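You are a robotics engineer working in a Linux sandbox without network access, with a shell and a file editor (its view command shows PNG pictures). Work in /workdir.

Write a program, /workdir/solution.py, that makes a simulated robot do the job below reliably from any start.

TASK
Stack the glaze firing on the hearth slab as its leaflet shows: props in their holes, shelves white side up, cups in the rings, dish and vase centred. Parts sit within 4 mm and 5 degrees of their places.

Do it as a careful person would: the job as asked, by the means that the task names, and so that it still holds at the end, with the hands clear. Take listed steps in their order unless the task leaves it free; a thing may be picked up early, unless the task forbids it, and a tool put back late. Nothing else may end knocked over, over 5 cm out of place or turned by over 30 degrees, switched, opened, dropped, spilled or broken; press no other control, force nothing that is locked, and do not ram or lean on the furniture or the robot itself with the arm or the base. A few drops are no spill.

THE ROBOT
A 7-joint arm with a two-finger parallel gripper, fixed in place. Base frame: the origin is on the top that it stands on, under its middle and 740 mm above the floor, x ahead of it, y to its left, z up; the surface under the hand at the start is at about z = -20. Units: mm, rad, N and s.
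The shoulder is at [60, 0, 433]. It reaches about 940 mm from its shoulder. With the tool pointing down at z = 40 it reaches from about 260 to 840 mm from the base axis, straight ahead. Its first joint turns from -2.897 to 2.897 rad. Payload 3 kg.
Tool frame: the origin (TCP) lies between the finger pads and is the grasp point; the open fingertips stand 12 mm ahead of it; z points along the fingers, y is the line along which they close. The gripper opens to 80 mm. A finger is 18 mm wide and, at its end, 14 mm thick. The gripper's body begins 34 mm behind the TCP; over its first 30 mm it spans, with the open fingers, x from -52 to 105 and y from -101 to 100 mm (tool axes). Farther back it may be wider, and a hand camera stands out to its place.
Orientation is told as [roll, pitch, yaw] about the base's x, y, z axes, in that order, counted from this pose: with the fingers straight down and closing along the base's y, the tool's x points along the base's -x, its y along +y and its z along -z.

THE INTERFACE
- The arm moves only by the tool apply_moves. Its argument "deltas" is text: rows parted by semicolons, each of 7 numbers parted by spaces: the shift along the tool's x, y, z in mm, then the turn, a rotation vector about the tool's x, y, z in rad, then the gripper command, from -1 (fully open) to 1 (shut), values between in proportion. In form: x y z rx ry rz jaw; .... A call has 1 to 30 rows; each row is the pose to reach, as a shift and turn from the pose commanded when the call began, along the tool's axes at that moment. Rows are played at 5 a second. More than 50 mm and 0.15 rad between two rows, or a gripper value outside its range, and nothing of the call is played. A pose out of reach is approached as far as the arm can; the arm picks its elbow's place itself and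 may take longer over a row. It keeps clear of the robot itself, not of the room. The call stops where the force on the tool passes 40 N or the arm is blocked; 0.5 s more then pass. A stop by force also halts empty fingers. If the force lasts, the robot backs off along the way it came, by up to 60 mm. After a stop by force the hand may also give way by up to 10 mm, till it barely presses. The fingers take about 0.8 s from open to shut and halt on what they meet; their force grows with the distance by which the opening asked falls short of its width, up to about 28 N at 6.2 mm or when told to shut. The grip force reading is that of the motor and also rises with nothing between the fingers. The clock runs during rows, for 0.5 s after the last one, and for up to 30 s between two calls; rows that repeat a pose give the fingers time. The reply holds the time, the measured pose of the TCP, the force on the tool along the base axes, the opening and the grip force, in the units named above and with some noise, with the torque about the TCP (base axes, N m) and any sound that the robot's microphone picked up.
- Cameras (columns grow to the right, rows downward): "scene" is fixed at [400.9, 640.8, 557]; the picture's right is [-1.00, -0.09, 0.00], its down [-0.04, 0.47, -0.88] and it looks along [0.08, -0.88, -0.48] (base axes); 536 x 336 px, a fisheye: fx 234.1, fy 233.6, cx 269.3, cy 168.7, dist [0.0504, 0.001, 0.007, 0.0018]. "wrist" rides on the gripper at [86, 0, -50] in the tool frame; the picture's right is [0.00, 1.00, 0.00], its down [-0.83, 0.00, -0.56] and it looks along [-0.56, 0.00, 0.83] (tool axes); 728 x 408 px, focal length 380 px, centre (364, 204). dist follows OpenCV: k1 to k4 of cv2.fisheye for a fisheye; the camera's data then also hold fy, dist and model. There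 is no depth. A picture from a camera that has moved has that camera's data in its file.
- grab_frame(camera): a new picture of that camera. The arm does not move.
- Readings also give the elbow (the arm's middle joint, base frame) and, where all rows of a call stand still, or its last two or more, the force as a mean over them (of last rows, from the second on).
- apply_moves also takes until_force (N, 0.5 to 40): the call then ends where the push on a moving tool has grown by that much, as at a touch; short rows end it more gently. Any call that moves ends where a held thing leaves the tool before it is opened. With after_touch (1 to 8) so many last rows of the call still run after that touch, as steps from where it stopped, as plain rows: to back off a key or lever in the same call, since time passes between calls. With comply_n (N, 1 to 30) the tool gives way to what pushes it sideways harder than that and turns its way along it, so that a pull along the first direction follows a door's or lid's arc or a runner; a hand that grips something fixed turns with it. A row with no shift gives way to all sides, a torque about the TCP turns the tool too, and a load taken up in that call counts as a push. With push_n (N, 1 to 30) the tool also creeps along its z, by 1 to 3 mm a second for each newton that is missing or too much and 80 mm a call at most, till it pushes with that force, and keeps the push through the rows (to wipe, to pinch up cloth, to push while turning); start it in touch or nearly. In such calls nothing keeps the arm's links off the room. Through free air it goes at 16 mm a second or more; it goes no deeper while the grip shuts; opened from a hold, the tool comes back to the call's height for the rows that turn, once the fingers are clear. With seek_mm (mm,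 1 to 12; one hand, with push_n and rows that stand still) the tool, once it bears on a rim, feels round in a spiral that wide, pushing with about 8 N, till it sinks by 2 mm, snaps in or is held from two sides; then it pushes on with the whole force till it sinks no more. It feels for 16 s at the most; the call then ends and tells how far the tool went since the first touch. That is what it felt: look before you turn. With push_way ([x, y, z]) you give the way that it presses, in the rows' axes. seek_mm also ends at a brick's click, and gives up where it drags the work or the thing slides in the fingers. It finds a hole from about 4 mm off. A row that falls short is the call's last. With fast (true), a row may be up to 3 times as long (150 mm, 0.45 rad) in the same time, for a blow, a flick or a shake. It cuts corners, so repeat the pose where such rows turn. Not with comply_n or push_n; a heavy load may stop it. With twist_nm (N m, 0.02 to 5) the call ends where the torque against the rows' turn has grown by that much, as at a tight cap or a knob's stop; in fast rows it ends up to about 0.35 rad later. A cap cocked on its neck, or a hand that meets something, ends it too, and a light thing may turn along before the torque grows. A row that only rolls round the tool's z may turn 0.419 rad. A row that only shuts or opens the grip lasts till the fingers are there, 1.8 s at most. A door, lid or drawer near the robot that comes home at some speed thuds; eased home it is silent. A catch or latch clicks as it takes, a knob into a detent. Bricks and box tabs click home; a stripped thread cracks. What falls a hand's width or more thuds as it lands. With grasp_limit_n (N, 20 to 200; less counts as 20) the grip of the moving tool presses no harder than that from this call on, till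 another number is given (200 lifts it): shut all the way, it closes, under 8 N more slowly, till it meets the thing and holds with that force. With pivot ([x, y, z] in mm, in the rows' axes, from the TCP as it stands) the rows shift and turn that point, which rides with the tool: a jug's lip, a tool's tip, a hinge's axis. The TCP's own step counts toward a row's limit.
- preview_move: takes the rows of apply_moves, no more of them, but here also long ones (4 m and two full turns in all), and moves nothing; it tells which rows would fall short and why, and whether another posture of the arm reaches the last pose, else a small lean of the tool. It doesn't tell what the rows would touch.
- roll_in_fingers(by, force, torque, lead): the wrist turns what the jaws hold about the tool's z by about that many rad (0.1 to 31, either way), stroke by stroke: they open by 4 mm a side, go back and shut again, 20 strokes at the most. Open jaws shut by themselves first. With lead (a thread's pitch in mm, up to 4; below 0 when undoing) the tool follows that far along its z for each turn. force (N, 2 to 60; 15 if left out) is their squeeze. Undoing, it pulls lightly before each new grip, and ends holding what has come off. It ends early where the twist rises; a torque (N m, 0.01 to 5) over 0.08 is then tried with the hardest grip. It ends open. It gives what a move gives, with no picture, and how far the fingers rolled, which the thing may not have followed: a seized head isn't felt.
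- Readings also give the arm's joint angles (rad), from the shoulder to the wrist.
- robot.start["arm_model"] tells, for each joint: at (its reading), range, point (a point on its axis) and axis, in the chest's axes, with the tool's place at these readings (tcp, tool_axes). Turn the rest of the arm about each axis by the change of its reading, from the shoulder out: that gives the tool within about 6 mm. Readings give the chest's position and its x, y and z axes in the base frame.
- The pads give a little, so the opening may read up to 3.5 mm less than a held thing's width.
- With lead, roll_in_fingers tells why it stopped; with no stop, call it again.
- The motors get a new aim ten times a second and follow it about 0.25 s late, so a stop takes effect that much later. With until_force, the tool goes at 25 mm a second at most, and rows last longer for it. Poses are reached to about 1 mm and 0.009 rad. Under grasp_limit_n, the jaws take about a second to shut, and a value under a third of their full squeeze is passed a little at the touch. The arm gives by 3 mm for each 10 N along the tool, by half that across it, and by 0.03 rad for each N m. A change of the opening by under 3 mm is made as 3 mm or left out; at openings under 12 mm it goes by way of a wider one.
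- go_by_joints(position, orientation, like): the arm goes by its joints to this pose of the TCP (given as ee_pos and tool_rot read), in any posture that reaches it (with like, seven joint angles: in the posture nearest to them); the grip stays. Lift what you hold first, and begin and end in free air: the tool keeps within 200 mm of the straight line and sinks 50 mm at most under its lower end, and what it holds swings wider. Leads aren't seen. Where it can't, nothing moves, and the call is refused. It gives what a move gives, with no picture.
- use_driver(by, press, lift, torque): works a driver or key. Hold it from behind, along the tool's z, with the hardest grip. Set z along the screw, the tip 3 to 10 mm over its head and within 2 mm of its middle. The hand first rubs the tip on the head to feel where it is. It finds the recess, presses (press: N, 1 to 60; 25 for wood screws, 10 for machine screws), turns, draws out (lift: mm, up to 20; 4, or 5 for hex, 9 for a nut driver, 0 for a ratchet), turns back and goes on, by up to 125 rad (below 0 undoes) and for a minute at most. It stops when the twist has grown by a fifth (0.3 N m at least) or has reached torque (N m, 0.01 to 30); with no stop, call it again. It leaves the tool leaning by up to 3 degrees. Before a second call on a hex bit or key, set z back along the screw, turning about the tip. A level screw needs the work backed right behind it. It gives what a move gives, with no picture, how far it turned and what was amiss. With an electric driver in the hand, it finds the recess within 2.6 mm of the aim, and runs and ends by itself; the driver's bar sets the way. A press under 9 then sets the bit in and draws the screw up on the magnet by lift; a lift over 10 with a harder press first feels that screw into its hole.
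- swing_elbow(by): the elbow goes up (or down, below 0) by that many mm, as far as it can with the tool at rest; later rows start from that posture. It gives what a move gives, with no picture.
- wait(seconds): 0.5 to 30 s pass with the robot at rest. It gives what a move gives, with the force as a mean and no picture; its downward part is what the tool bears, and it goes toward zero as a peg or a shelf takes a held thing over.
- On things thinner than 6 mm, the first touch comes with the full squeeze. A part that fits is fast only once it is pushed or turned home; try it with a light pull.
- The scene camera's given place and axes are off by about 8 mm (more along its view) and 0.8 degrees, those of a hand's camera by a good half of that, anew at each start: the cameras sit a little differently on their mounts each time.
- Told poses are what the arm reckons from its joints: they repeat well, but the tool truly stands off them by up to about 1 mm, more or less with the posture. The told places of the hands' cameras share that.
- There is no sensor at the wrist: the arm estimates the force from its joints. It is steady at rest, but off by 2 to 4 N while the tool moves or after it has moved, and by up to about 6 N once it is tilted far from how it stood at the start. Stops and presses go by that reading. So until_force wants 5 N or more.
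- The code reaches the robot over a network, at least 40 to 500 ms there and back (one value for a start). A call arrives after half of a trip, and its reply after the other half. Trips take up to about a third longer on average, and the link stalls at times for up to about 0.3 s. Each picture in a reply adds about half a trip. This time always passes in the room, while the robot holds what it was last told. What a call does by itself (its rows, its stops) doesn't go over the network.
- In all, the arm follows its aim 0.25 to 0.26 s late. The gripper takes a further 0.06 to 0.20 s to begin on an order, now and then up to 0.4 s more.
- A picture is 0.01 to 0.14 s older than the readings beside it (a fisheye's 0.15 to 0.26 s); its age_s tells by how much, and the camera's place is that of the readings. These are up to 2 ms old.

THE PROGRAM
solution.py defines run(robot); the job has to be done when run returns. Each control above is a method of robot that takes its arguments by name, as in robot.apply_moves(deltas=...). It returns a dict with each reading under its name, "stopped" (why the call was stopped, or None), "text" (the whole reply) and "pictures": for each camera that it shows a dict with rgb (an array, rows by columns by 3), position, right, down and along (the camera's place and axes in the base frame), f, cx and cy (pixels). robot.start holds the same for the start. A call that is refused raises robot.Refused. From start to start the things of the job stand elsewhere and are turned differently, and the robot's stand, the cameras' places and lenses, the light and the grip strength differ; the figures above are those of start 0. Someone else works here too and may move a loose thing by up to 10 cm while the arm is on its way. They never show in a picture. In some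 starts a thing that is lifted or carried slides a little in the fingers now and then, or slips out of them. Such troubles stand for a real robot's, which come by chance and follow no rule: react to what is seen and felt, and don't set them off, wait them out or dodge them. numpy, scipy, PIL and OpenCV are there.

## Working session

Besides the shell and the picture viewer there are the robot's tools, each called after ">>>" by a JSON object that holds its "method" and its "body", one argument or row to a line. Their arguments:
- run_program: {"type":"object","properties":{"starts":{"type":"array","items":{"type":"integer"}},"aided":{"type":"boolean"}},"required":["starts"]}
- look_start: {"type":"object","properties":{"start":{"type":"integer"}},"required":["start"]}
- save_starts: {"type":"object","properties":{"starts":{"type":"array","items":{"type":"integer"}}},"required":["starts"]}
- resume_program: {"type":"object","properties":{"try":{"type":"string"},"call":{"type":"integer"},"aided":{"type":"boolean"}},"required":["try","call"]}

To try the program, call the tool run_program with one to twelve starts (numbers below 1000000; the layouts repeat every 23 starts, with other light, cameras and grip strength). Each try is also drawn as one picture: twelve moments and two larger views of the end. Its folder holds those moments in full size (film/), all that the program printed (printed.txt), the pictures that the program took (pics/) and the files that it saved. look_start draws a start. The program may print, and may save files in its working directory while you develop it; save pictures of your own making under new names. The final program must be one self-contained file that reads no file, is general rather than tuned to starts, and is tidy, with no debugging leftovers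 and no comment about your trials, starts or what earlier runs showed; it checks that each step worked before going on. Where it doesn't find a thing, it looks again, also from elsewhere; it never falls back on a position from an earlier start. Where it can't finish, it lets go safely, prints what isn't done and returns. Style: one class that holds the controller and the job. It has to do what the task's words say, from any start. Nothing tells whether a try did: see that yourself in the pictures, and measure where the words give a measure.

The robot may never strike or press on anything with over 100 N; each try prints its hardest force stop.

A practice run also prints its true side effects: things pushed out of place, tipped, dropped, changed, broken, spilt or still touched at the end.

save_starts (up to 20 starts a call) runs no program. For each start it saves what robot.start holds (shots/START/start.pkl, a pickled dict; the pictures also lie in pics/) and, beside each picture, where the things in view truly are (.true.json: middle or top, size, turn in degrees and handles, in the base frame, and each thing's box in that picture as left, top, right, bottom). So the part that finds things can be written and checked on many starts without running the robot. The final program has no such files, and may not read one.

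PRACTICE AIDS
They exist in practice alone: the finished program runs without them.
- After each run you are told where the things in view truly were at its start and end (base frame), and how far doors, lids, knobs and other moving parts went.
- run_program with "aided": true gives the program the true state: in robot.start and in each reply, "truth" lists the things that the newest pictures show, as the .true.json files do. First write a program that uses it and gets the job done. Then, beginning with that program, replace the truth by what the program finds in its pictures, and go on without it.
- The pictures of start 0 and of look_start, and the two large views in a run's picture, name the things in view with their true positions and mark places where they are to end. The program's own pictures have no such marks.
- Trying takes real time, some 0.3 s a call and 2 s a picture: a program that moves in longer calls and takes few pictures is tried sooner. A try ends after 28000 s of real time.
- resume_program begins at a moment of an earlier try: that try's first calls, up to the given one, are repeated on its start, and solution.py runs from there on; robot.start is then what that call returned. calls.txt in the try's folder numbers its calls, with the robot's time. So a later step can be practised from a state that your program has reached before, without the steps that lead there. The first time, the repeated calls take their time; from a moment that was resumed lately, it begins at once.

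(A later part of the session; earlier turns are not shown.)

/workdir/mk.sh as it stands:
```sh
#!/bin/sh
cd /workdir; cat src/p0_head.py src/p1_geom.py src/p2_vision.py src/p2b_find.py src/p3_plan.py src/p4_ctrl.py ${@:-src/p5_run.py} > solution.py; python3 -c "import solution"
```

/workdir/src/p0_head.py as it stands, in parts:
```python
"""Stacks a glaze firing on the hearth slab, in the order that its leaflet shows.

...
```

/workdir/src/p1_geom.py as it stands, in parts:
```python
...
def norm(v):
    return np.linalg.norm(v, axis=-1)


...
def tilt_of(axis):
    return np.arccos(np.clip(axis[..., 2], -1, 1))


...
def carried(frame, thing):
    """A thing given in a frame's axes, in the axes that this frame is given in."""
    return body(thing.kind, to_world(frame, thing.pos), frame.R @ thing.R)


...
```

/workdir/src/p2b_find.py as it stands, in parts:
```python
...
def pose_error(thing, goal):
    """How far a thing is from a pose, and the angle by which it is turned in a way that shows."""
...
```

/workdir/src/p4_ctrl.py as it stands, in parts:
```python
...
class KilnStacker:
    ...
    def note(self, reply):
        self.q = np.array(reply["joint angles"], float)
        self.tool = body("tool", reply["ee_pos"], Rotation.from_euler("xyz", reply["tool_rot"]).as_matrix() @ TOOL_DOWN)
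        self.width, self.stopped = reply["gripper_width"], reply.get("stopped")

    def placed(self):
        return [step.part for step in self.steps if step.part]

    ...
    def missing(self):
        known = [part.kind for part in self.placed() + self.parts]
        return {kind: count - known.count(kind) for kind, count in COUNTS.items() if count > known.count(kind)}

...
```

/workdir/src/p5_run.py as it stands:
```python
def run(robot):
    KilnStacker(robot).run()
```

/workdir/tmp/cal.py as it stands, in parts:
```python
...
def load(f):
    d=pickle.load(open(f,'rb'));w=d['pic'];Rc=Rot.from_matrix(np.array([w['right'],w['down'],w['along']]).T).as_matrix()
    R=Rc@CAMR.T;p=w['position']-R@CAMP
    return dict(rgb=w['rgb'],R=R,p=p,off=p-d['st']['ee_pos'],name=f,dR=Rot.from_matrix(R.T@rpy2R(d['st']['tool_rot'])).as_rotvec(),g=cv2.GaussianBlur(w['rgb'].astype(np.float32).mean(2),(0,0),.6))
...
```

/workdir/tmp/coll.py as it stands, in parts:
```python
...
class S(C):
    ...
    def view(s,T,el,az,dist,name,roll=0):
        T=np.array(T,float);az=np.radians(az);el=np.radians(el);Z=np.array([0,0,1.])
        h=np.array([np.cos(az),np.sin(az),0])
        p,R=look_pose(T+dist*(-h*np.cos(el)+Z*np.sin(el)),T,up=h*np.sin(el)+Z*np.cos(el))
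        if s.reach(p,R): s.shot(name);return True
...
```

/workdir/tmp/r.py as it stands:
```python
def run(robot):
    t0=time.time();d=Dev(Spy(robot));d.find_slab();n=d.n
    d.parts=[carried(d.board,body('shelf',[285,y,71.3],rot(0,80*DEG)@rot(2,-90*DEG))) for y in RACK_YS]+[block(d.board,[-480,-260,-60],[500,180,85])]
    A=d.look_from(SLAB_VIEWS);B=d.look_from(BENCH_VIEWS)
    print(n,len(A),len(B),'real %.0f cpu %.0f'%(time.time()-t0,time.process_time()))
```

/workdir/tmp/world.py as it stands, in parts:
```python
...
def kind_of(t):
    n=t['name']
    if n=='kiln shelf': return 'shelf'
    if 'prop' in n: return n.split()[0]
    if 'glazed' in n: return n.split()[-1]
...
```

```bash
cd /workdir && cat > tmp/dev_lib.py <<'EOF'

import pickle,time,os,traceback
np.set_printoptions(precision=2,suppress=True,linewidth=200)
LOG=open('log.txt','w')
def log(*a):
    print(*a,file=LOG,flush=True)
def tkind(t):
    n=t['name']
    if n=='kiln shelf': return 'shelf'
    if n=='hearth slab': return 'slab'
    if 'prop' in n: return n.split()[0]
    if 'glazed' in n: return n.split()[-1]
class Spy:
    def __init__(s,r): s.r=r;s.start=r.start;s.Refused=r.Refused;s.last=r.start;s.truth=r.start.get('truth');s.calls=0
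    def done(s,name,o,extra=''):
        s.calls+=1;s.last=o
        log('      #%d t%.1f %s'%(s.calls,o['t'],name),np.array(o['ee_pos']),'w%.1f'%o['gripper_width'],'F',np.array(o['ft_force']),o.get('stopped') or '',extra,o.get('sound') or '');return o
    def go_by_joints(s,**k):
        try: o=s.r.go_by_joints(**k);return s.done('joints',o,'dq%.2f'%np.abs(np.array(o['joint angles'])-k['like']).max())
        except s.r.Refused as e: log('      REFUSED',np.array(s.last['joint angles']),np.array(k['like']),str(e)[:150]);raise
    def apply_moves(s,**k): return s.done('moves%d'%(k['deltas'].count(';')+1),s.r.apply_moves(**k))
    def wait(s,**k): return s.done('wait',s.r.wait(**k))
    def grab_frame(s,**k):
        o=s.r.grab_frame(**k);s.calls+=1;s.truth=o.get('truth');return o
def show(x):
    if isinstance(x,Record) and hasattr(x,'kind'): return '%s%s%s'%(x.kind,np.round(x.pos,1),np.round(x.R[:,2],2))
    if isinstance(x,Record) and hasattr(x,'grip'): return 'move %s -> %s cost %.1f lean %.0f'%(show(x.part),show(x.goal),x.cost,np.degrees(tilt_of(-x.grip.tool.R[:,2])))
    if isinstance(x,Record) and hasattr(x,'share'): return 'fit %s n%d s%.2f'%(show(x.thing),x.count,x.share)
    if isinstance(x,Record) and hasattr(x,'rgb'): return 'v%d'%x.n
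    if isinstance(x,Record) and hasattr(x,'q_back'): return 'stand %s q%s open%.0f'%(show(x.tool),x.q,x.opening)
    if isinstance(x,Record): return 'rec'
    if isinstance(x,(list,tuple)) and x and isinstance(x[0],Record): return '['+' '.join(map(show,x))+']'
    if isinstance(x,(list,tuple)) and len(x)>3: return '[..%d]'%len(x)
    return str(x).replace('\n','')[:80]
class Dev(KilnStacker):
    n=0;depth=0;k=0
    def picture(s,told=None):
        v=super().picture(told)
        pickle.dump(dict(rgb=v.rgb,pos=v.tool.pos,R=v.tool.R,width=v.width,truth=s.robot.truth,t=s.robot.last['t'],f=v.f,state=s.state()),open('v%03d.pkl'%s.n,'wb'));v.n=s.n;s.n+=1
        log('      pic v%d'%v.n)
        return v
    def state(s): return {k:v for k,v in s.__dict__.items() if k not in('robot','depth')}
    def err(s,p):
        T=[t for t in s.robot.truth or [] if tkind(t)==p.kind]
        if not T: return '?'
        t=min(T,key=lambda t:norm(np.array(t['centre'])-p.pos));d=p.pos-t['centre']
        return str(np.round(d,1))+'t%d'%t['tilt'] if norm(d)<40 else '?'
    def advance(s):
        pickle.dump(s.state(),open('state%d.pkl'%s.robot.calls,'wb'));log('STATE',s.robot.calls,'cpu %.0f'%time.process_time())
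        super().advance()
    def take_stock(s,views):
        super().take_stock(views)
        log('   stock slab',show(s.slab),'placed',[(p.kind,s.err(p)) for p in s.placed()],'missing',s.missing())
        for p in s.parts: log('     ',show(p),'s%.2f'%getattr(p,'share',0),getattr(p,'sure',None),s.err(p))
    def check_load(s,view):
        a=s.load;r=super().check_load(view)
        if s.load: log('   load',show(s.load),'change',np.round(pose_error(a,s.load),3),'err',s.err(carried(view.tool,s.load)))
        return r
def traced(name):
    f=getattr(Dev,name)
    def g(s,*a,**k):
        log(' '*s.depth+'>',name,*map(show,a));s.depth+=1
        try: r=f(s,*a,**k)
        except Exception as e: log(' '*s.depth+'!',name,repr(e));raise
        finally: s.depth-=1
        if r is not None: log(' '*s.depth+'<',name,show(r))
        return r
    setattr(Dev,name,g)
for name in 'find_slab calibrate look_round search sighted_shift take stack_shift lower release put confirm let_go inspect_stack rise'.split():
    if hasattr(Dev,name): traced(name)
def traced_fn(name):
    f=globals()[name]
    def g(*a,**k):
        t=time.process_time();r=f(*a,**k);log('    .',name,show(r),'%.1fs'%(time.process_time()-t));return r
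    globals()[name]=g
for name in 'choose_move fit_held'.split(): traced_fn(name)
_m=Dev.match
def _match(s,thing,*a,**k):
    r=_m(s,thing,*a,**k);log('    . match',thing.kind,np.round(r.thing.pos-thing.pos,1),'n%d s%.2f'%(r.count,r.share),s.err(r.thing));return r
Dev.match=_match
EOF
cat > tmp/dev_run.py <<'EOF'


def run(robot):
    k=Dev(Spy(robot))
    try: k.run()
    except Exception:
        log(traceback.format_exc());print(traceback.format_exc()[-600:])
    print('t',k.robot.last['t'],'calls',k.robot.calls,'cpu %.0f'%time.process_time())
EOF
./mk.sh tmp/dev_lib.py tmp/dev_run.py; rm -f log.txt; python3 - <<'EOF'
import pickle
s=pickle.load(open('/workdir/shots/0/start.pkl','rb'));print(s.keys())
EOF
```

```text
dict_keys(['stopped', 'text', 't', 'ee_pos', 'tool_rot', 'ft_force', 'torque', 'gripper_width', 'finger_force', 'joint angles', 'elbow', 'chest position', 'chest axes', 'pictures', 'arm_model'])
```

>>> {"method": "run_program", "body": {
  "starts": [1,3,7,9,13],
  "aided": true
}}

```text
start 1: the program ran to its end; ended at 155 s after 84 calls; force stops 0; side effects: none; picture: runs/015_start1/film.png
truly, at the start (base frame, mm): tall kiln prop middle [585.0, 456.0, 31.0], turned 10.0 degrees; tall kiln prop middle [524.0, 500.0, 31.0], turned -94.0 degrees; tall kiln prop middle [270.0, 693.0, -7.0], turned 45.0 degrees; glazed sake cup middle [846.0, 74.0, 12.0], turned -66.0 degrees; glazed sake cup middle [764.0, 106.0, 12.0], turned -155.0 degrees; glazed sake cup middle [810.0, -26.0, 0.0], turned 45.0 degrees; kiln shelf middle [302.0, 493.0, 71.0], turned 141.0 degrees; short kiln prop middle [626.0, 413.0, 19.0], turned 148.0 degrees; short kiln prop middle [340.0, 728.0, -5.0], turned 44.0 degrees; short kiln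 prop middle [454.0, 698.0, -7.0], turned 135.0 degrees; glazed salt dish middle [817.0, 204.0, 7.0], turned -108.0 degrees; kiln shelf middle [242.0, 433.0, 71.0], turned 141.0 degrees; glazed posy vase middle [615.0, 81.0, 33.0], turned 95.0 degrees; leaflet middle [494.0, -30.0, 113.0], turned 136.0 degrees; badge bowl middle [672.0, -403.0, 131.0], turned 45.0 degrees
truly, at the end (base frame, mm): tall kiln prop middle [585.0, 456.0, 31.0], turned 10.0 degrees; tall kiln prop middle [524.0, 500.0, 31.0], turned -94.0 degrees; tall kiln prop middle [491.0, 280.0, 52.0], turned -71.0 degrees; kiln shelf middle [302.0, 493.0, 71.0], turned 141.0 degrees; short kiln prop middle [340.0, 728.0, -5.0], turned 44.0 degrees; short kiln prop middle [454.0, 698.0, -7.0], turned 135.0 degrees; kiln shelf middle [242.0, 433.0, 71.0], turned 141.0 degrees; glazed posy vase middle [615.0, 81.0, 33.0], turned 95.0 degrees; hearth slab middle [534.0, 322.0, 5.0], turned 135.0 degrees; kiln board middle [537.0, 325.0, 1.0], turned 135.0 degrees; leaflet middle [181.0, 280.0, 113.0], turned 135.0 degrees; leaflet middle [494.0, -30.0, 113.0], turned 136.0 degrees
0].kind == "shelf" or not self.confirm(step):
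                                                                                    ~~~~~~~~~~~~^^^^^^
  File "solution.py", line 1733, in g
    log(' '*s.depth+'>',name,*map(show,a));s.depth+=1
    ~~~^^^^^^^^^^^^^^^^^^^^^^^^^^^^^^^^^^^
  File "solution.py", line 1697, in show
    if isinstance(x,Record) and hasattr(x,'kind'): return '%s%s%s'%(x.kind,np.round(x.pos,1),np.round(x.R[:,2],2))
                                                                                    ^^^^^
AttributeError: 'types.SimpleNamespace' object has no attribute 'pos'

t 154.7 calls 84 cpu 32

start 3: the program ran to its end; ended at 132 s after 77 calls; force stops 0; side effects: none; picture: runs/015_start3/film.png
truly, at the start (base frame, mm): tall kiln prop middle [353.0, 525.0, 31.0], turned -151.0 degrees; tall kiln prop middle [478.0, 462.0, 31.0], turned 27.0 degrees; tall kiln prop middle [598.0, 468.0, 31.0], turned 74.0 degrees; glazed sake cup middle [656.0, 108.0, 12.0], turned 71.0 degrees; glazed sake cup middle [452.0, 194.0, 12.0], turned -45.0 degrees; glazed sake cup middle [714.0, 282.0, 12.0], turned 142.0 degrees; kiln shelf middle [302.0, 493.0, 71.0], turned 141.0 degrees; short kiln prop middle [280.0, 621.0, 19.0], turned -151.0 degrees; short kiln prop middle [546.0, 577.0, -5.0], turned -39.0 degrees; short kiln prop middle [342.0, 746.0, -7.0], turned 45.0 degrees; glazed salt dish middle [767.0, 181.0, 7.0], turned -46.0 degrees; kiln shelf middle [242.0, 432.0, 71.0], turned 141.0 degrees; glazed posy vase middle [711.0, 18.0, 33.0], turned -47.0 degrees; hearth slab middle [534.0, 322.0, 5.0], turned 135.0 degrees; kiln board middle [537.0, 325.0, 1.0], turned 135.0 degrees; leaflet middle [181.0, 280.0, 113.0], turned 135.0 degrees
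truly, at the end (base frame, mm): tall kiln prop middle [353.0, 525.0, 31.0], turned -151.0 degrees; tall kiln prop middle [492.0, 280.0, 52.0], turned 12.0 degrees; tall kiln prop middle [598.0, 468.0, 31.0], turned 74.0 degrees; glazed sake cup middle [656.0, 108.0, 12.0], turned 71.0 degrees; glazed sake cup middle [452.0, 194.0, 12.0], turned -45.0 degrees; glazed sake cup middle [714.0, 282.0, 12.0], turned 142.0 degrees; kiln shelf middle [302.0, 493.0, 71.0], turned 141.0 degrees; short kiln prop middle [280.0, 621.0, 19.0], turned -151.0 degrees; short kiln prop middle [546.0, 577.0, -5.0], turned -39.0 degrees; short kiln prop middle [342.0, 746.0, -7.0], turned 45.0 degrees; glazed salt dish middle [767.0, 181.0, 7.0], turned -46.0 degrees; kiln shelf middle [242.0, 432.0, 71.0], turned 141.0 degrees; glazed posy vase middle [711.0, 18.0, 33.0], turned -47.0 degrees; hearth slab middle [534.0, 322.0, 5.0], turned 135.0 degrees; kiln board middle [537.0, 325.0, 1.0], turned 135.0 degrees; leaflet middle [492.0, -31.0, 113.0], turned 135.0 degrees
0].kind == "shelf" or not self.confirm(step):
                                                                                    ~~~~~~~~~~~~^^^^^^
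  File "solution.py", line 1733, in g
    log(' '*s.depth+'>',name,*map(show,a));s.depth+=1
    ~~~^^^^^^^^^^^^^^^^^^^^^^^^^^^^^^^^^^^
  File "solution.py", line 1697, in show
    if isinstance(x,Record) and hasattr(x,'kind'): return '%s%s%s'%(x.kind,np.round(x.pos,1),np.round(x.R[:,2],2))
                                                                                    ^^^^^
AttributeError: 'types.SimpleNamespace' object has no attribute 'pos'

t 131.9 calls 77 cpu 21

start 7: the program ran to its end; ended at 122 s after 79 calls; force stops 0; side effects: none; picture: runs/015_start7/film.png
truly, at the start (base frame, mm): tall kiln prop middle [645.0, 399.0, 31.0], turned -125.0 degrees; tall kiln prop middle [618.0, 468.0, 31.0], turned 9.0 degrees; tall kiln prop middle [546.0, 613.0, -7.0], turned -43.0 degrees; glazed sake cup middle [861.0, 205.0, 12.0], turned -41.0 degrees; glazed sake cup middle [767.0, 97.0, 12.0], turned -41.0 degrees; glazed sake cup middle [709.0, 369.0, 12.0], turned 117.0 degrees; kiln shelf middle [337.0, 457.0, 71.0], turned 141.0 degrees; short kiln prop middle [745.0, 324.0, 19.0], turned -14.0 degrees; short kiln prop middle [358.0, 698.0, -7.0], turned -131.0 degrees; short kiln prop middle [373.0, 494.0, 18.0], turned 128.0 degrees; glazed salt dish middle [603.0, 78.0, 7.0], turned 26.0 degrees; kiln shelf middle [277.0, 397.0, 71.0], turned 141.0 degrees; glazed posy vase middle [843.0, 10.0, 33.0], turned 171.0 degrees; leaflet middle [217.0, 245.0, 113.0], turned 135.0 degrees; hearth slab middle [569.0, 286.0, 5.0], turned 135.0 degrees; kiln board middle [573.0, 290.0, 1.0], turned 135.0 degrees
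truly, at the end (base frame, mm): tall kiln prop middle [528.0, 243.0, 52.0], turned -16.0 degrees; glazed sake cup middle [861.0, 205.0, 12.0], turned -41.0 degrees; glazed sake cup middle [767.0, 97.0, 12.0], turned -41.0 degrees; glazed sake cup middle [709.0, 369.0, 12.0], turned 117.0 degrees; kiln shelf middle [337.0, 457.0, 71.0], turned 141.0 degrees; short kiln prop middle [745.0, 324.0, 19.0], turned -14.0 degrees; short kiln prop middle [358.0, 698.0, -7.0], turned -131.0 degrees; glazed salt dish middle [603.0, 78.0, 7.0], turned 26.0 degrees; kiln shelf middle [277.0, 397.0, 71.0], turned 141.0 degrees; glazed posy vase middle [843.0, 10.0, 33.0], turned 171.0 degrees; hearth slab middle [569.0, 286.0, 5.0], turned 135.0 degrees; kiln board middle [573.0, 290.0, 1.0], turned 135.0 degrees; leaflet middle [217.0, 245.0, 113.0], turned 135.0 degrees; leaflet middle [515.0, -81.0, 113.0], turned 138.0 degrees
0].kind == "shelf" or not self.confirm(step):
                                                                                    ~~~~~~~~~~~~^^^^^^
  File "solution.py", line 1733, in g
    log(' '*s.depth+'>',name,*map(show,a));s.depth+=1
    ~~~^^^^^^^^^^^^^^^^^^^^^^^^^^^^^^^^^^^
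  File "solution.py", line 1697, in show
    if isinstance(x,Record) and hasattr(x,'kind'): return '%s%s%s'%(x.kind,np.round(x.pos,1),np.round(x.R[:,2],2))
                                                                                    ^^^^^
AttributeError: 'types.SimpleNamespace' object has no attribute 'pos'

t 121.8 calls 79 cpu 27

start 9: the program ran to its end; ended at 123 s after 77 calls; force stops 0; side effects: none; picture: runs/015_start9/film.png
truly, at the start (base frame, mm): tall kiln prop middle [394.0, 479.0, 31.0], turned -120.0 degrees; tall kiln prop middle [385.0, 555.0, 33.0], turned 135.0 degrees; tall kiln prop middle [512.0, 501.0, 31.0], turned 28.0 degrees; glazed sake cup middle [599.0, 474.0, 12.0], turned 113.0 degrees; glazed sake cup middle [766.0, 255.0, 12.0], turned 88.0 degrees; glazed sake cup middle [657.0, 10.0, 12.0], turned 17.0 degrees; kiln shelf middle [302.0, 493.0, 71.0], turned 141.0 degrees; short kiln prop middle [683.0, 393.0, 19.0], turned 90.0 degrees; short kiln prop middle [353.0, 525.0, 19.0], turned 147.0 degrees; short kiln prop middle [361.0, 702.0, 19.0], turned -143.0 degrees; glazed salt dish middle [735.0, 136.0, 7.0], turned -64.0 degrees; kiln shelf middle [242.0, 432.0, 71.0], turned 141.0 degrees; glazed posy vase middle [911.0, 164.0, 33.0], turned -125.0 degrees; hearth slab middle [534.0, 322.0, 5.0], turned 135.0 degrees; kiln board middle [537.0, 325.0, 1.0], turned 135.0 degrees; leaflet middle [483.0, -41.0, 113.0], turned 133.0 degrees
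truly, at the end (base frame, mm): tall kiln prop middle [394.0, 479.0, 31.0], turned -120.0 degrees; tall kiln prop middle [385.0, 555.0, 33.0], turned 135.0 degrees; tall kiln prop middle [492.0, 280.0, 52.0], turned 13.0 degrees; glazed sake cup middle [599.0, 474.0, 12.0], turned 113.0 degrees; glazed sake cup middle [766.0, 255.0, 12.0], turned 88.0 degrees; kiln shelf middle [302.0, 493.0, 71.0], turned 141.0 degrees; short kiln prop middle [683.0, 393.0, 19.0], turned 90.0 degrees; short kiln prop middle [353.0, 525.0, 19.0], turned 147.0 degrees; short kiln prop middle [361.0, 702.0, 19.0], turned -143.0 degrees; glazed salt dish middle [735.0, 136.0, 7.0], turned -64.0 degrees; kiln shelf middle [242.0, 432.0, 71.0], turned 141.0 degrees; glazed posy vase middle [911.0, 164.0, 33.0], turned -125.0 degrees; hearth slab middle [534.0, 322.0, 5.0], turned 135.0 degrees; kiln board middle [537.0, 325.0, 1.0], turned 135.0 degrees; leaflet middle [181.0, 280.0, 113.0], turned 135.0 degrees; leaflet middle [483.0, -41.0, 113.0], turned 133.0 degrees
0].kind == "shelf" or not self.confirm(step):
                                                                                    ~~~~~~~~~~~~^^^^^^
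  File "solution.py", line 1733, in g
    log(' '*s.depth+'>',name,*map(show,a));s.depth+=1
    ~~~^^^^^^^^^^^^^^^^^^^^^^^^^^^^^^^^^^^
  File "solution.py", line 1697, in show
    if isinstance(x,Record) and hasattr(x,'kind'): return '%s%s%s'%(x.kind,np.round(x.pos,1),np.round(x.R[:,2],2))
                                                                                    ^^^^^
AttributeError: 'types.SimpleNamespace' object has no attribute 'pos'

t 123.0 calls 77 cpu 24

start 13: the program ran to its end; ended at 131 s after 78 calls; force stops 0; side effects: none; picture: runs/015_start13/film.png
truly, at the start (base frame, mm): tall kiln prop middle [439.0, 409.0, 31.0], turned 46.0 degrees; tall kiln prop middle [562.0, 495.0, 5.0], turned 44.0 degrees; tall kiln prop middle [295.0, 701.0, -5.0], turned -143.0 degrees; glazed sake cup middle [759.0, 170.0, 12.0], turned -158.0 degrees; glazed sake cup middle [680.0, 398.0, 12.0], turned -103.0 degrees; glazed sake cup middle [629.0, 60.0, 12.0], turned -10.0 degrees; kiln shelf middle [302.0, 493.0, 71.0], turned 141.0 degrees; short kiln prop middle [479.0, 450.0, 5.0], turned 45.0 degrees; short kiln prop middle [414.0, 740.0, -7.0], turned -45.0 degrees; short kiln prop middle [631.0, 512.0, -7.0], turned 132.0 degrees; glazed salt dish middle [814.0, 20.0, 2.0], turned -107.0 degrees; kiln shelf middle [242.0, 432.0, 71.0], turned 141.0 degrees; glazed posy vase middle [767.0, 313.0, 33.0], turned 156.0 degrees; leaflet middle [181.0, 280.0, 113.0], turned 135.0 degrees; hearth slab middle [534.0, 322.0, 5.0], turned 135.0 degrees; kiln board middle [537.0, 325.0, 1.0], turned 135.0 degrees
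truly, at the end (base frame, mm): tall kiln prop middle [439.0, 409.0, 31.0], turned 46.0 degrees; tall kiln prop middle [492.0, 279.0, 52.0], turned 111.0 degrees; tall kiln prop middle [295.0, 701.0, -5.0], turned -143.0 degrees; glazed sake cup middle [680.0, 398.0, 12.0], turned -103.0 degrees; kiln shelf middle [302.0, 493.0, 71.0], turned 141.0 degrees; short kiln prop middle [479.0, 450.0, 5.0], turned 45.0 degrees; short kiln prop middle [414.0, 740.0, -7.0], turned -45.0 degrees; short kiln prop middle [631.0, 512.0, -7.0], turned 132.0 degrees; kiln shelf middle [242.0, 432.0, 71.0], turned 141.0 degrees; glazed posy vase middle [767.0, 313.0, 33.0], turned 156.0 degrees; hearth slab middle [534.0, 322.0, 5.0], turned 135.0 degrees; kiln board middle [537.0, 325.0, 1.0], turned 135.0 degrees; leaflet middle [490.0, -32.0, 113.0], turned 133.0 degrees; leaflet middle [181.0, 280.0, 113.0], turned 135.0 degrees
0].kind == "shelf" or not self.confirm(step):
                                                                                    ~~~~~~~~~~~~^^^^^^
  File "solution.py", line 1733, in g
    log(' '*s.depth+'>',name,*map(show,a));s.depth+=1
    ~~~^^^^^^^^^^^^^^^^^^^^^^^^^^^^^^^^^^^
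  File "solution.py", line 1697, in show
    if isinstance(x,Record) and hasattr(x,'kind'): return '%s%s%s'%(x.kind,np.round(x.pos,1),np.round(x.R[:,2],2))
                                                                                    ^^^^^
AttributeError: 'types.SimpleNamespace' object has no attribute 'pos'

t 131.4 calls 78 cpu 32
```

```bash
cd /workdir; sed -i "s/if isinstance(x,Record) and hasattr(x,'kind'):/if isinstance(x,Record) and hasattr(x,'pos'):/" tmp/dev_lib.py; grep -v "pic v" runs/015_start1/log.txt | cut -c1-170 | head -120
```

```text
> find_slab
      #1 t1.6 moves2 [ 473.5 -104.2  350.1] w80.0 F [-0.4 -0.5 -1. ]   
      #2 t3.0 moves3 [389.8 -85.9 350.3] w80.0 F [-0.3 -1.5  0.6]   
      #3 t4.2 wait [390.3 -85.9 350.1] w80.0 F [-0.2 -1.6  0.7]   
      #5 t7.7 moves9 [370.2 153.7 350.4] w80.0 F [-0.6 -1.7 -0.3]   
      #6 t8.9 wait [370.4 153.3 350.5] w80.0 F [-0.6 -1.7 -0.1]   
> calibrate
      #8 t12.6 joints [475.5 331.8 186.2] w80.0 F [-1.6 -0.7  1.3]  dq0.01 
      #9 t13.8 wait [475.5 331.6 186.5] w80.0 F [-1.6 -0.9  1.2]   
      #11 t17.2 joints [513.  300.6 157.1] w80.0 F [-0.6 -0.4  1.8]  dq0.02 
      #12 t18.5 wait [512.9 300.6 157.2] w80.0 F [-0.6 -0.4  1.8]   
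      #14 t22.1 joints [563.7 295.2 174.1] w80.0 F [-1.6 -1.5 -1.1]  dq0.03 
      #15 t23.3 wait [563.6 295.1 174.1] w80.0 F [-1.6 -1.5 -1.2]   
      #17 t26.6 joints [536.5 332.3 138.5] w80.0 F [-1.4 -0.8  1.7]  dq0.03 
      #18 t27.9 wait [536.7 332.  138.6] w80.0 F [-1.3 -0.8  1.8]   
      #20 t31.7 joints [764.   79.3 284.5] w80.0 F [-1.1 -1.3  1.9]  dq0.01 
      #21 t33.0 wait [764.   79.6 284.6] w80.0 F [-1.1 -1.4  2. ]   
      #23 t35.1 joints [614.8 235.8 278. ] w80.0 F [-1.  -1.8  0.5]  dq0.02 
      #24 t36.4 wait [614.9 235.6 278. ] w80.0 F [-1.  -1.8  0.7]   
      #26 t39.3 joints [458.8 391.6 278.3] w80.0 F [-0.4 -1.4  1.3]  dq0.03 
      #27 t40.5 wait [459.1 391.5 278.3] w80.0 F [-0.4 -1.4  1.2]   
      #29 t43.0 joints [267.7 582.2 277.9] w80.0 F [0.9 0.3 1. ]  dq0.04 
      #30 t44.2 wait [268.  582.1 277.8] w80.0 F [0.4 0.4 1. ]   
      #32 t51.2 joints [339.3 640.6 255. ] w80.0 F [-0.1 -0.4  0.4]  dq0.03 
      #33 t52.5 wait [339.4 640.5 255.1] w80.0 F [-0.1 -0.4  0.4]   
      #35 t58.5 joints [424.7 398.6 219. ] w80.0 F [-1.3 -0.3  0. ]  dq0.01 
      #36 t59.7 wait [424.9 398.6 219. ] w80.0 F [-1.3 -0.2  0.1]   
      #38 t62.1 joints [361.5 634.4 279. ] w80.0 F [-0.6 -1.5  1.3]  dq0.04 
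      #39 t63.4 wait [361.8 634.4 280.1] w80.0 F [ 0.3 -1.9  0.8]   
      #41 t65.4 joints [511.4 485.9 280.3] w80.0 F [-1.5 -3.4  1.9]  dq0.00 
      #42 t66.6 wait [510.7 486.2 279.9] w80.0 F [-1.7 -2.7  2. ]   
      #44 t69.1 joints [673.8 323.4 279.6] w80.0 F [-1.  -0.6  0.9]  dq0.00 
      #45 t70.3 wait [673.8 323.5 279.9] w80.0 F [-0.6 -0.5  0.5]   
      #47 t73.3 joints [834.5 170.4 276.4] w80.0 F [-2.  -2.8  0. ]  dq0.01 
      #48 t74.5 wait [834.9 169.9 276.5] w80.0 F [-2.1 -1.9 -0.2]   
      #50 t78.6 joints [803.9 113.2 238.7] w80.0 F [-0.2 -1.1  0.4]  dq0.01 
      #51 t81.4 joints [763.9  82.5 278.5] w80.0 F [ 0.1 -0.4  0.3]  dq0.03 
      #52 t82.6 wait [764.   82.4 278.2] w80.0 F [ 0.1 -0.4  0.3]   
      #54 t85.1 joints [600.9 244.9 278.2] w80.0 F [-0.4 -0.2  1.4]  dq0.04 
      #55 t86.4 wait [601.3 244.7 278.2] w80.0 F [-0.4 -0.1  1.4]   
      #57 t89.1 joints [438.6 406.1 278.7] w80.0 F [ 0.2 -0.5  0.7]  dq0.02 
      #58 t90.4 wait [438.6 406.1 278.5] w80.0 F [ 0.1 -0.5  0.8]   
      #60 t93.2 joints [289.6 554.5 278. ] w80.0 F [-1.2 -0.3 -0.6]  dq0.03 
      #61 t94.5 wait [289.7 554.4 278. ] w80.0 F [-1.2 -0.3 -0.6]   
< calibrate [v7 v8 v9 v10 v11 v12 v13 v14 v15 v16 v17 v18 v19 v20]
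> search [v7 v8 v9 v10 v11 v12 v13 v14 v15 v16 v17 v18 v19 v20]
    . match slab [ 0.1 -0.   0. ] n1414 s0.98 ?
   stock slab slab[536.8 325.7  17. ][0. 0. 1.] placed [] missing {}
      shelf[301.4 492.8  71.5][0.7  0.7  0.17] s0.90 True [-0.6 -0.2  0.5]t80
      shelf[241.3 432.5  71.4][0.7  0.7  0.17] s0.93 True [-0.7 -0.5  0.4]t80
      tall[584.  456.5  31. ][0. 0. 1.] s0.94 True [-1.   0.5  0. ]t0
      tall[523.4 500.2  31. ][0. 0. 1.] s0.93 True [-0.6  0.2  0. ]t0
      tall[269.9 693.3  -6.5][-0.71  0.71  0.01] s0.93 True [-0.1  0.3  0.5]t90
      short[339.1 727.6  -4.8][-0.68  0.73 -0.07] s0.91 True [-0.9 -0.4  0.2]t95
      short[625.8 413.4  18.5][0. 0. 1.] s0.90 True [-0.2  0.4 -0.5]t0
      short[453.1 697.9  -6.9][0.72 0.7  0.03] s0.87 True [-0.9 -0.1  0.1]t90
      cup[763.2 107.2  12.5][0. 0. 1.] s0.96 True [-0.8  1.2  0.5]t0
      cup[810.5 -24.9   0.7][ 0.71 -0.7   0.03] s0.95 True [0.5 1.1 0.7]t88
      cup[845.2  74.7  12.5][0. 0. 1.] s0.93 True [-0.8  0.7  0.5]t0
      dish[816.2 205.3   7. ][0. 0. 1.] s0.95 True [-0.8  1.3  0. ]t0
      vase[615.   81.4  33. ][0. 0. 1.] s0.92 True [-0.   0.4  0. ]t0
STATE 62 cpu 18
    . choose_move move tall[269.9 693.3  -6.5][-0.71  0.71  0.01] -> tall[491.6 280.4  52. ][0. 0. 1.] cost 4.1 lean 70 13.0s
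> take move tall[269.9 693.3  -6.5][-0.71  0.71  0.01] -> tall[491.6 280.4  52. ][0. 0. 1.] cost 4.1 lean 70
      #63 t122.0 moves1 [289.7 554.9 278.1] w40.2 F [-1.5 -0.6  0.1]   
      #64 t125.9 joints [300.8 662.7  65.3] w40.2 F [-1.5 -1.6  0.6]  dq0.06 
 > sighted_shift tall[269.9 693.3  -6.5][-0.71  0.71  0.01]
      #65 t127.1 wait [300.9 662.5  65.2] w40.2 F [-1.1 -1.7  0.8]   
    . match tall [ 0.5 -0.3 -0.3] n90 s0.99 [0.4 0.  0.2]t90
 < sighted_shift [ 0.5  -0.34 -0.31]
      #67 t131.1 moves13 [284.2 678.8  -0.2] w40.2 F [ 0.  -2.2  2. ]   
 > sighted_shift tall[269.9 693.3  -6.5][-0.71  0.71  0.01]
      #68 t132.3 wait [284.3 678.6  -0.1] w40.2 F [-0.1 -1.8  1.7]   
    . match tall [ 0.1 -0.3  0.1] n8 s0.83 [-0.1  0.1  0.6]t90
 < sighted_shift [0. 0. 0.]
      #70 t133.9 moves1 [284.4 678.7   0. ] w25.7 F [-0.4 -1.4  2.5]   
      #71 t135.2 moves3 [284.3 680.1  10.5] w25.7 F [-0.4 -1.3 -1. ]   
      #72 t136.8 moves4 [283.  678.7  53.8] w25.7 F [ 0.  -0.8  0. ]   
> put move tall[269.9 693.3  -6.5][-0.71  0.71  0.01] -> tall[491.6 280.4  52. ][0. 0. 1.] cost 4.1 lean 70 True
 > lower stand tool[493.3 286.7  71.4][-0.24 -0.91 -0.34] q[ 0.95  1.25 -0.22  1.21 -0.33  1.79 -0.44] open37 True
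      #73 t138.2 joints [302.7 722.7 197.8] w25.7 F [-0.8 -0.8 -0.7]  dq0.02 
      #74 t141.2 joints [506.1 369.6 206.1] w25.7 F [-1.8  0.2  2.7]  dq0.02 
      #75 t142.6 joints [493.7 286.6 116.2] w25.7 F [-2.2 -1.   1.7]  dq0.03 
      #76 t143.8 wait [493.7 287.  116.6] w25.7 F [-2.3 -1.   1.8]   
    . fit_held fit tall[492.6 281.3  95.6][-0.01  0.01  1.  ] n19 s1.00 0.0s
   load tall[-16.9  -0.4  12.7][ 0.94  0.01 -0.35] change [0.93 0.  ] err [ 0.6  1.3 -0.4]t179
  > stack_shift v23
    . match slab [ 0.1  0.9 -0. ] n9 s1.00 [ 2.9  4.6 11.9]t0
  < stack_shift [0. 0. 0.]
      #78 t146.4 moves7 [492.9 285.9  80.8] w25.7 F [-1.  -1.4  1.2]   
      #79 t147.7 wait [492.8 285.9  81. ] w25.7 F [-1.1 -1.5  1.3]   
    . fit_held fit tall[491.7 280.1  60.3][0. 0. 1.] n18 s1.00 0.0s
   load tall[-16.9  -0.4  12.7][ 0.94  0.01 -0.35] change [0.05 0.  ] err [0.7 1.1 0.3]t179
  > stack_shift v24
    . match slab [ 0.6  1.  -0.1] n11 s1.00 [ 3.4  4.7 11.9]t0
  < stack_shift [0. 0. 0.]
      #81 t150.4 moves8 [492.6 287.   72.4] w25.7 F [-1.8 -1.4  6.2]   
 > release 36.999447446311606
      #82 t152.0 moves1 [492.6 286.9  72.3] w36.7 F [-1.5 -1.4  2.9]   
      #83 t153.3 moves3 [497.5 304.6  78.1] w36.7 F [-0.8 -2.2  1.7]   
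      #84 t154.7 moves3 [509.7 350.7  96.6] w36.7 F [-1.1 -2.4  1.6]   
Traceback (most recent call last):
  File "solution.py", line 1756, in run
    try: k.run()
         ~~~~~^^
  File "solution.py", line 1662, in run
    self.stack()
    ~~~~~~~~~~^^
  File "solution.py", line 1652, in stack
    self.advance()
    ~~~~~~~~~~~~^^
  File "solution.py", line 1721, in advance
    super().advance()
    ~~~~~~~~~~~~~~~^^
  File "solution.py", line 1637, in advance
    if part.kind == "shelf" or not following or following[0].kind == "shelf" or not self.confirm(step):
                                                                                    ~~~~~~~~~~~~^^^^^^
  File "solution.py", line 1733, in g
    log(' '*s.depth+'>',name,*map(show,a));s.depth+=1
    ~~~^^^^^^^^^^^^^^^^^^^^^^^^^^^^^^^^^^^
```

```bash
cd /workdir && ./mk.sh tmp/dev_lib.py tmp/dev_run.py; rm -f log.txt
```

```text
(no output)
```

>>> {"method": "run_program", "body": {
  "starts": [1,3,7,9,13],
  "aided": true
}}

```text
start 1: the program ran to its end; ended at 1091 s after 641 calls; force stops 0; side effects: none; picture: runs/016_start1/film.png
truly, at the start (base frame, mm): tall kiln prop middle [585.0, 456.0, 31.0], turned 10.0 degrees; tall kiln prop middle [524.0, 500.0, 31.0], turned -94.0 degrees; tall kiln prop middle [270.0, 693.0, -7.0], turned 45.0 degrees; glazed sake cup middle [846.0, 74.0, 12.0], turned -66.0 degrees; glazed sake cup middle [764.0, 106.0, 12.0], turned -155.0 degrees; glazed sake cup middle [810.0, -26.0, 0.0], turned 45.0 degrees; kiln shelf middle [302.0, 493.0, 71.0], turned 141.0 degrees; short kiln prop middle [626.0, 413.0, 19.0], turned 148.0 degrees; short kiln prop middle [340.0, 728.0, -5.0], turned 44.0 degrees; short kiln prop middle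 [454.0, 698.0, -7.0], turned 135.0 degrees; glazed salt dish middle [817.0, 204.0, 7.0], turned -108.0 degrees; kiln shelf middle [242.0, 433.0, 71.0], turned 141.0 degrees; glazed posy vase middle [615.0, 81.0, 33.0], turned 95.0 degrees; leaflet middle [494.0, -30.0, 113.0], turned 136.0 degrees; badge bowl middle [672.0, -403.0, 131.0], turned 45.0 degrees
truly, at the end (base frame, mm): tall kiln prop middle [520.0, 386.0, 52.0], turned -99.0 degrees; tall kiln prop middle [492.0, 279.0, 52.0], turned -72.0 degrees; glazed sake cup middle [494.0, 338.0, 37.0], turned -172.0 degrees; kiln shelf middle [538.0, 324.0, 147.0], turned 135.0 degrees; short kiln prop middle [521.0, 387.0, 120.0], turned 143.0 degrees; short kiln prop middle [601.0, 307.0, 120.0], turned -134.0 degrees; short kiln prop middle [493.0, 280.0, 120.0], turned 4.0 degrees; kiln shelf middle [538.0, 325.0, 92.0], turned -105.0 degrees; glazed posy vase middle [538.0, 324.0, 193.0], turned 130.0 degrees; hearth slab middle [534.0, 322.0, 5.0], turned 135.0 degrees; kiln board middle [537.0, 325.0, 1.0], turned 135.0 degrees
truly, parts that move: eyelet press lever turns from 0 (shut) to 75 (open) degrees: -0 at the start, -0 to -0 on the way, -0 at the end
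Looking again: the cup would not go to its place.
The firing is stacked.
t 1090.4 calls 641 cpu 162

start 3: the program ran to its end; ended at 2049 s after 1319 calls; force stops 0; side effects: none; picture: runs/016_start3/film.png
truly, at the start (base frame, mm): tall kiln prop middle [353.0, 525.0, 31.0], turned -151.0 degrees; tall kiln prop middle [478.0, 462.0, 31.0], turned 27.0 degrees; tall kiln prop middle [598.0, 468.0, 31.0], turned 74.0 degrees; glazed sake cup middle [656.0, 108.0, 12.0], turned 71.0 degrees; glazed sake cup middle [452.0, 194.0, 12.0], turned -45.0 degrees; glazed sake cup middle [714.0, 282.0, 12.0], turned 142.0 degrees; kiln shelf middle [302.0, 493.0, 71.0], turned 141.0 degrees; short kiln prop middle [280.0, 621.0, 19.0], turned -151.0 degrees; short kiln prop middle [546.0, 577.0, -5.0], turned -39.0 degrees; short kiln prop middle [342.0, 746.0, -7.0], turned 45.0 degrees; glazed salt dish middle [767.0, 181.0, 7.0], turned -46.0 degrees; kiln shelf middle [242.0, 432.0, 71.0], turned 141.0 degrees; glazed posy vase middle [711.0, 18.0, 33.0], turned -47.0 degrees; hearth slab middle [534.0, 322.0, 5.0], turned 135.0 degrees; kiln board middle [537.0, 325.0, 1.0], turned 135.0 degrees; leaflet middle [181.0, 280.0, 113.0], turned 135.0 degrees
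truly, at the end (base frame, mm): tall kiln prop middle [522.0, 387.0, 52.0], turned -176.0 degrees; kiln shelf middle [302.0, 492.0, 71.0], turned 141.0 degrees; short kiln prop middle [600.0, 307.0, 120.0], turned 164.0 degrees; short kiln prop middle [493.0, 279.0, 120.0], turned -99.0 degrees; short kiln prop middle [522.0, 386.0, 120.0], turned 62.0 degrees; glazed salt dish middle [539.0, 325.0, 112.0], turned 68.0 degrees; kiln shelf middle [538.0, 324.0, 92.0], turned -105.0 degrees; hearth slab middle [534.0, 322.0, 5.0], turned 135.0 degrees; kiln board middle [537.0, 325.0, 1.0], turned 135.0 degrees; leaflet middle [492.0, -31.0, 113.0], turned 135.0 degrees; leaflet middle [181.0, 280.0, 113.0], turned 135.0 degrees
truly, parts that move: eyelet press lever turns from 0 (shut) to 75 (open) degrees: -0 at the start, -0 to -0 on the way, -0 at the end
Looking again: the cup is not where it was.
Stopped: too many tries went wrong. Not in place: shelf, short prop, short prop, short prop, dish, shelf, vase.
t 2048.8 calls 1319 cpu 177

start 7: the program ran to its end; ended at 1784 s after 1330 calls; force stops 0; side effects: none; picture: runs/016_start7/film.png
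truly, at the start (base frame, mm): tall kiln prop middle [645.0, 399.0, 31.0], turned -125.0 degrees; tall kiln prop middle [618.0, 468.0, 31.0], turned 9.0 degrees; tall kiln prop middle [546.0, 613.0, -7.0], turned -43.0 degrees; glazed sake cup middle [861.0, 205.0, 12.0], turned -41.0 degrees; glazed sake cup middle [767.0, 97.0, 12.0], turned -41.0 degrees; glazed sake cup middle [709.0, 369.0, 12.0], turned 117.0 degrees; kiln shelf middle [337.0, 457.0, 71.0], turned 141.0 degrees; short kiln prop middle [745.0, 324.0, 19.0], turned -14.0 degrees; short kiln prop middle [358.0, 698.0, -7.0], turned -131.0 degrees; short kiln prop middle [373.0, 494.0, 18.0], turned 128.0 degrees; glazed salt dish middle [603.0, 78.0, 7.0], turned 26.0 degrees; kiln shelf middle [277.0, 397.0, 71.0], turned 141.0 degrees; glazed posy vase middle [843.0, 10.0, 33.0], turned 171.0 degrees; leaflet middle [217.0, 245.0, 113.0], turned 135.0 degrees; hearth slab middle [569.0, 286.0, 5.0], turned 135.0 degrees; kiln board middle [573.0, 290.0, 1.0], turned 135.0 degrees
truly, at the end (base frame, mm): tall kiln prop middle [557.0, 351.0, 52.0], turned 5.0 degrees; kiln shelf middle [337.0, 457.0, 71.0], turned 141.0 degrees; short kiln prop middle [555.0, 351.0, 120.0], turned 1.0 degrees; short kiln prop middle [635.0, 274.0, 120.0], turned -21.0 degrees; short kiln prop middle [528.0, 244.0, 120.0], turned 25.0 degrees; glazed salt dish middle [573.0, 290.0, 112.0], turned -96.0 degrees; kiln shelf middle [573.0, 290.0, 92.0], turned -104.0 degrees; glazed posy vase middle [843.0, 10.0, 33.0], turned 171.0 degrees; hearth slab middle [569.0, 286.0, 5.0], turned 135.0 degrees; kiln board middle [573.0, 290.0, 1.0], turned 135.0 degrees; leaflet middle [515.0, -81.0, 113.0], turned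 138.0 degrees; leaflet middle [217.0, 245.0, 113.0], turned 135.0 degrees
truly, parts that move: eyelet press lever turns from 0 (shut) to 75 (open) degrees: -0 at the start, -0 to -0 on the way, -0 at the end
Looking again: the dish is not between the fingers.
Stopped: too many tries went wrong. Not in place: shelf, short prop, short prop, short prop, dish, shelf, vase.
t 1783.4 calls 1330 cpu 167

start 9: the program ran to its end; ended at 2057 s after 1460 calls; force stops 0; side effects: none; picture: runs/016_start9/film.png
truly, at the start (base frame, mm): tall kiln prop middle [394.0, 479.0, 31.0], turned -120.0 degrees; tall kiln prop middle [385.0, 555.0, 33.0], turned 135.0 degrees; tall kiln prop middle [512.0, 501.0, 31.0], turned 28.0 degrees; glazed sake cup middle [599.0, 474.0, 12.0], turned 113.0 degrees; glazed sake cup middle [766.0, 255.0, 12.0], turned 88.0 degrees; glazed sake cup middle [657.0, 10.0, 12.0], turned 17.0 degrees; kiln shelf middle [302.0, 493.0, 71.0], turned 141.0 degrees; short kiln prop middle [683.0, 393.0, 19.0], turned 90.0 degrees; short kiln prop middle [353.0, 525.0, 19.0], turned 147.0 degrees; short kiln prop middle [361.0, 702.0, 19.0], turned -143.0 degrees; glazed salt dish middle [735.0, 136.0, 7.0], turned -64.0 degrees; kiln shelf middle [242.0, 432.0, 71.0], turned 141.0 degrees; glazed posy vase middle [911.0, 164.0, 33.0], turned -125.0 degrees; hearth slab middle [534.0, 322.0, 5.0], turned 135.0 degrees; kiln board middle [537.0, 325.0, 1.0], turned 135.0 degrees; leaflet middle [483.0, -41.0, 113.0], turned 133.0 degrees
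truly, at the end (base frame, mm): tall kiln prop middle [598.0, 308.0, 52.0], turned -154.0 degrees; tall kiln prop middle [520.0, 387.0, 52.0], turned 110.0 degrees; tall kiln prop middle [491.0, 280.0, 52.0], turned 13.0 degrees; glazed sake cup middle [493.0, 336.0, 37.0], turned -132.0 degrees; glazed sake cup middle [549.0, 281.0, 37.0], turned 3.0 degrees; kiln shelf middle [301.0, 492.0, 71.0], turned 141.0 degrees; short kiln prop middle [492.0, 279.0, 120.0], turned 87.0 degrees; short kiln prop middle [599.0, 308.0, 120.0], turned 112.0 degrees; short kiln prop middle [521.0, 387.0, 120.0], turned -160.0 degrees; glazed salt dish middle [605.0, 116.0, 7.0], turned 178.0 degrees; kiln shelf middle [537.0, 325.0, 92.0], turned -105.0 degrees; glazed posy vase middle [911.0, 164.0, 33.0], turned -125.0 degrees; leaflet middle [483.0, -41.0, 113.0], turned 133.0 degrees; hearth slab middle [534.0, 321.0, 5.0], turned 135.0 degrees; kiln board middle [537.0, 325.0, 1.0], turned 135.0 degrees
Looking again: the dish is not where it was.
Looking again: the dish is not between the fingers.
Looking again: the dish is not between the fingers.
Looking again: the dish is not between the fingers.
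Stopped: too many tries went wrong. Not in place: dish, shelf, vase.
t 2056.4 calls 1460 cpu 206

start 13: the program ran to its end; ended at 485 s after 332 calls; force stops 0; side effects: none; picture: runs/016_start13/film.png
truly, at the start (base frame, mm): tall kiln prop middle [439.0, 409.0, 31.0], turned 46.0 degrees; tall kiln prop middle [562.0, 495.0, 5.0], turned 44.0 degrees; tall kiln prop middle [295.0, 701.0, -5.0], turned -143.0 degrees; glazed sake cup middle [759.0, 170.0, 12.0], turned -158.0 degrees; glazed sake cup middle [680.0, 398.0, 12.0], turned -103.0 degrees; glazed sake cup middle [629.0, 60.0, 12.0], turned -10.0 degrees; kiln shelf middle [302.0, 493.0, 71.0], turned 141.0 degrees; short kiln prop middle [479.0, 450.0, 5.0], turned 45.0 degrees; short kiln prop middle [414.0, 740.0, -7.0], turned -45.0 degrees; short kiln prop middle [631.0, 512.0, -7.0], turned 132.0 degrees; glazed salt dish middle [814.0, 20.0, 2.0], turned -107.0 degrees; kiln shelf middle [242.0, 432.0, 71.0], turned 141.0 degrees; glazed posy vase middle [767.0, 313.0, 33.0], turned 156.0 degrees; leaflet middle [181.0, 280.0, 113.0], turned 135.0 degrees; hearth slab middle [534.0, 322.0, 5.0], turned 135.0 degrees; kiln board middle [537.0, 325.0, 1.0], turned 135.0 degrees
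truly, at the end (base frame, mm): tall kiln prop middle [521.0, 386.0, 52.0], turned 31.0 degrees; glazed sake cup middle [493.0, 336.0, 37.0], turned -69.0 degrees; kiln shelf middle [302.0, 493.0, 71.0], turned 141.0 degrees; short kiln prop middle [733.0, 123.0, 6.0], turned 1.0 degrees; short kiln prop middle [414.0, 740.0, -7.0], turned -45.0 degrees; short kiln prop middle [631.0, 512.0, -7.0], turned 132.0 degrees; glazed salt dish middle [815.0, 20.0, 2.0], turned -107.0 degrees; kiln shelf middle [538.0, 324.0, 92.0], turned -104.0 degrees; glazed posy vase middle [767.0, 313.0, 33.0], turned 156.0 degrees; leaflet middle [490.0, -32.0, 113.0], turned 133.0 degrees; hearth slab middle [534.0, 322.0, 5.0], turned 135.0 degrees; kiln board middle [537.0, 325.0, 1.0], turned 135.0 degrees
truly, parts that move: eyelet press lever turns from 0 (shut) to 75 (open) degrees: -0 at the start, -0 to -0 on the way, -0 at the end
Stopped: there is no way to set the short prop down. Not in place: short prop, short prop, short prop, dish, shelf, vase.
t 484.6 calls 332 cpu 68
```

```bash
cd /workdir; for s in 1 3 7 9 13; do echo "=== $s"; cat runs/016_start$s/printed.txt | cut -c1-150 | uniq -c; done; cat tmp/a.txt tmp/b.txt | grep -c ==; grep -n "NO PLAN" -B3 tmp/a.txt tmp/b.txt
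```

```text
=== 1
      1 Looking again: the cup would not go to its place.
      1 The firing is stacked.
      1 t 1090.4 calls 641 cpu 162
=== 3
      1 Looking again: the cup is not where it was.
      1 Stopped: too many tries went wrong. Not in place: shelf, short prop, short prop, short prop, dish, shelf, vase.
      1 t 2048.8 calls 1319 cpu 177
=== 7
      1 Looking again: the dish is not between the fingers.
      1 Stopped: too many tries went wrong. Not in place: shelf, short prop, short prop, short prop, dish, shelf, vase.
      1 t 1783.4 calls 1330 cpu 167
=== 9
      1 Looking again: the dish is not where it was.
      3 Looking again: the dish is not between the fingers.
      1 Stopped: too many tries went wrong. Not in place: dish, shelf, vase.
      1 t 2056.4 calls 1460 cpu 206
=== 13
      1 Stopped: there is no way to set the short prop down. Not in place: short prop, short prop, short prop, dish, shelf, vase.
      1 t 484.6 calls 332 cpu 68
23
```

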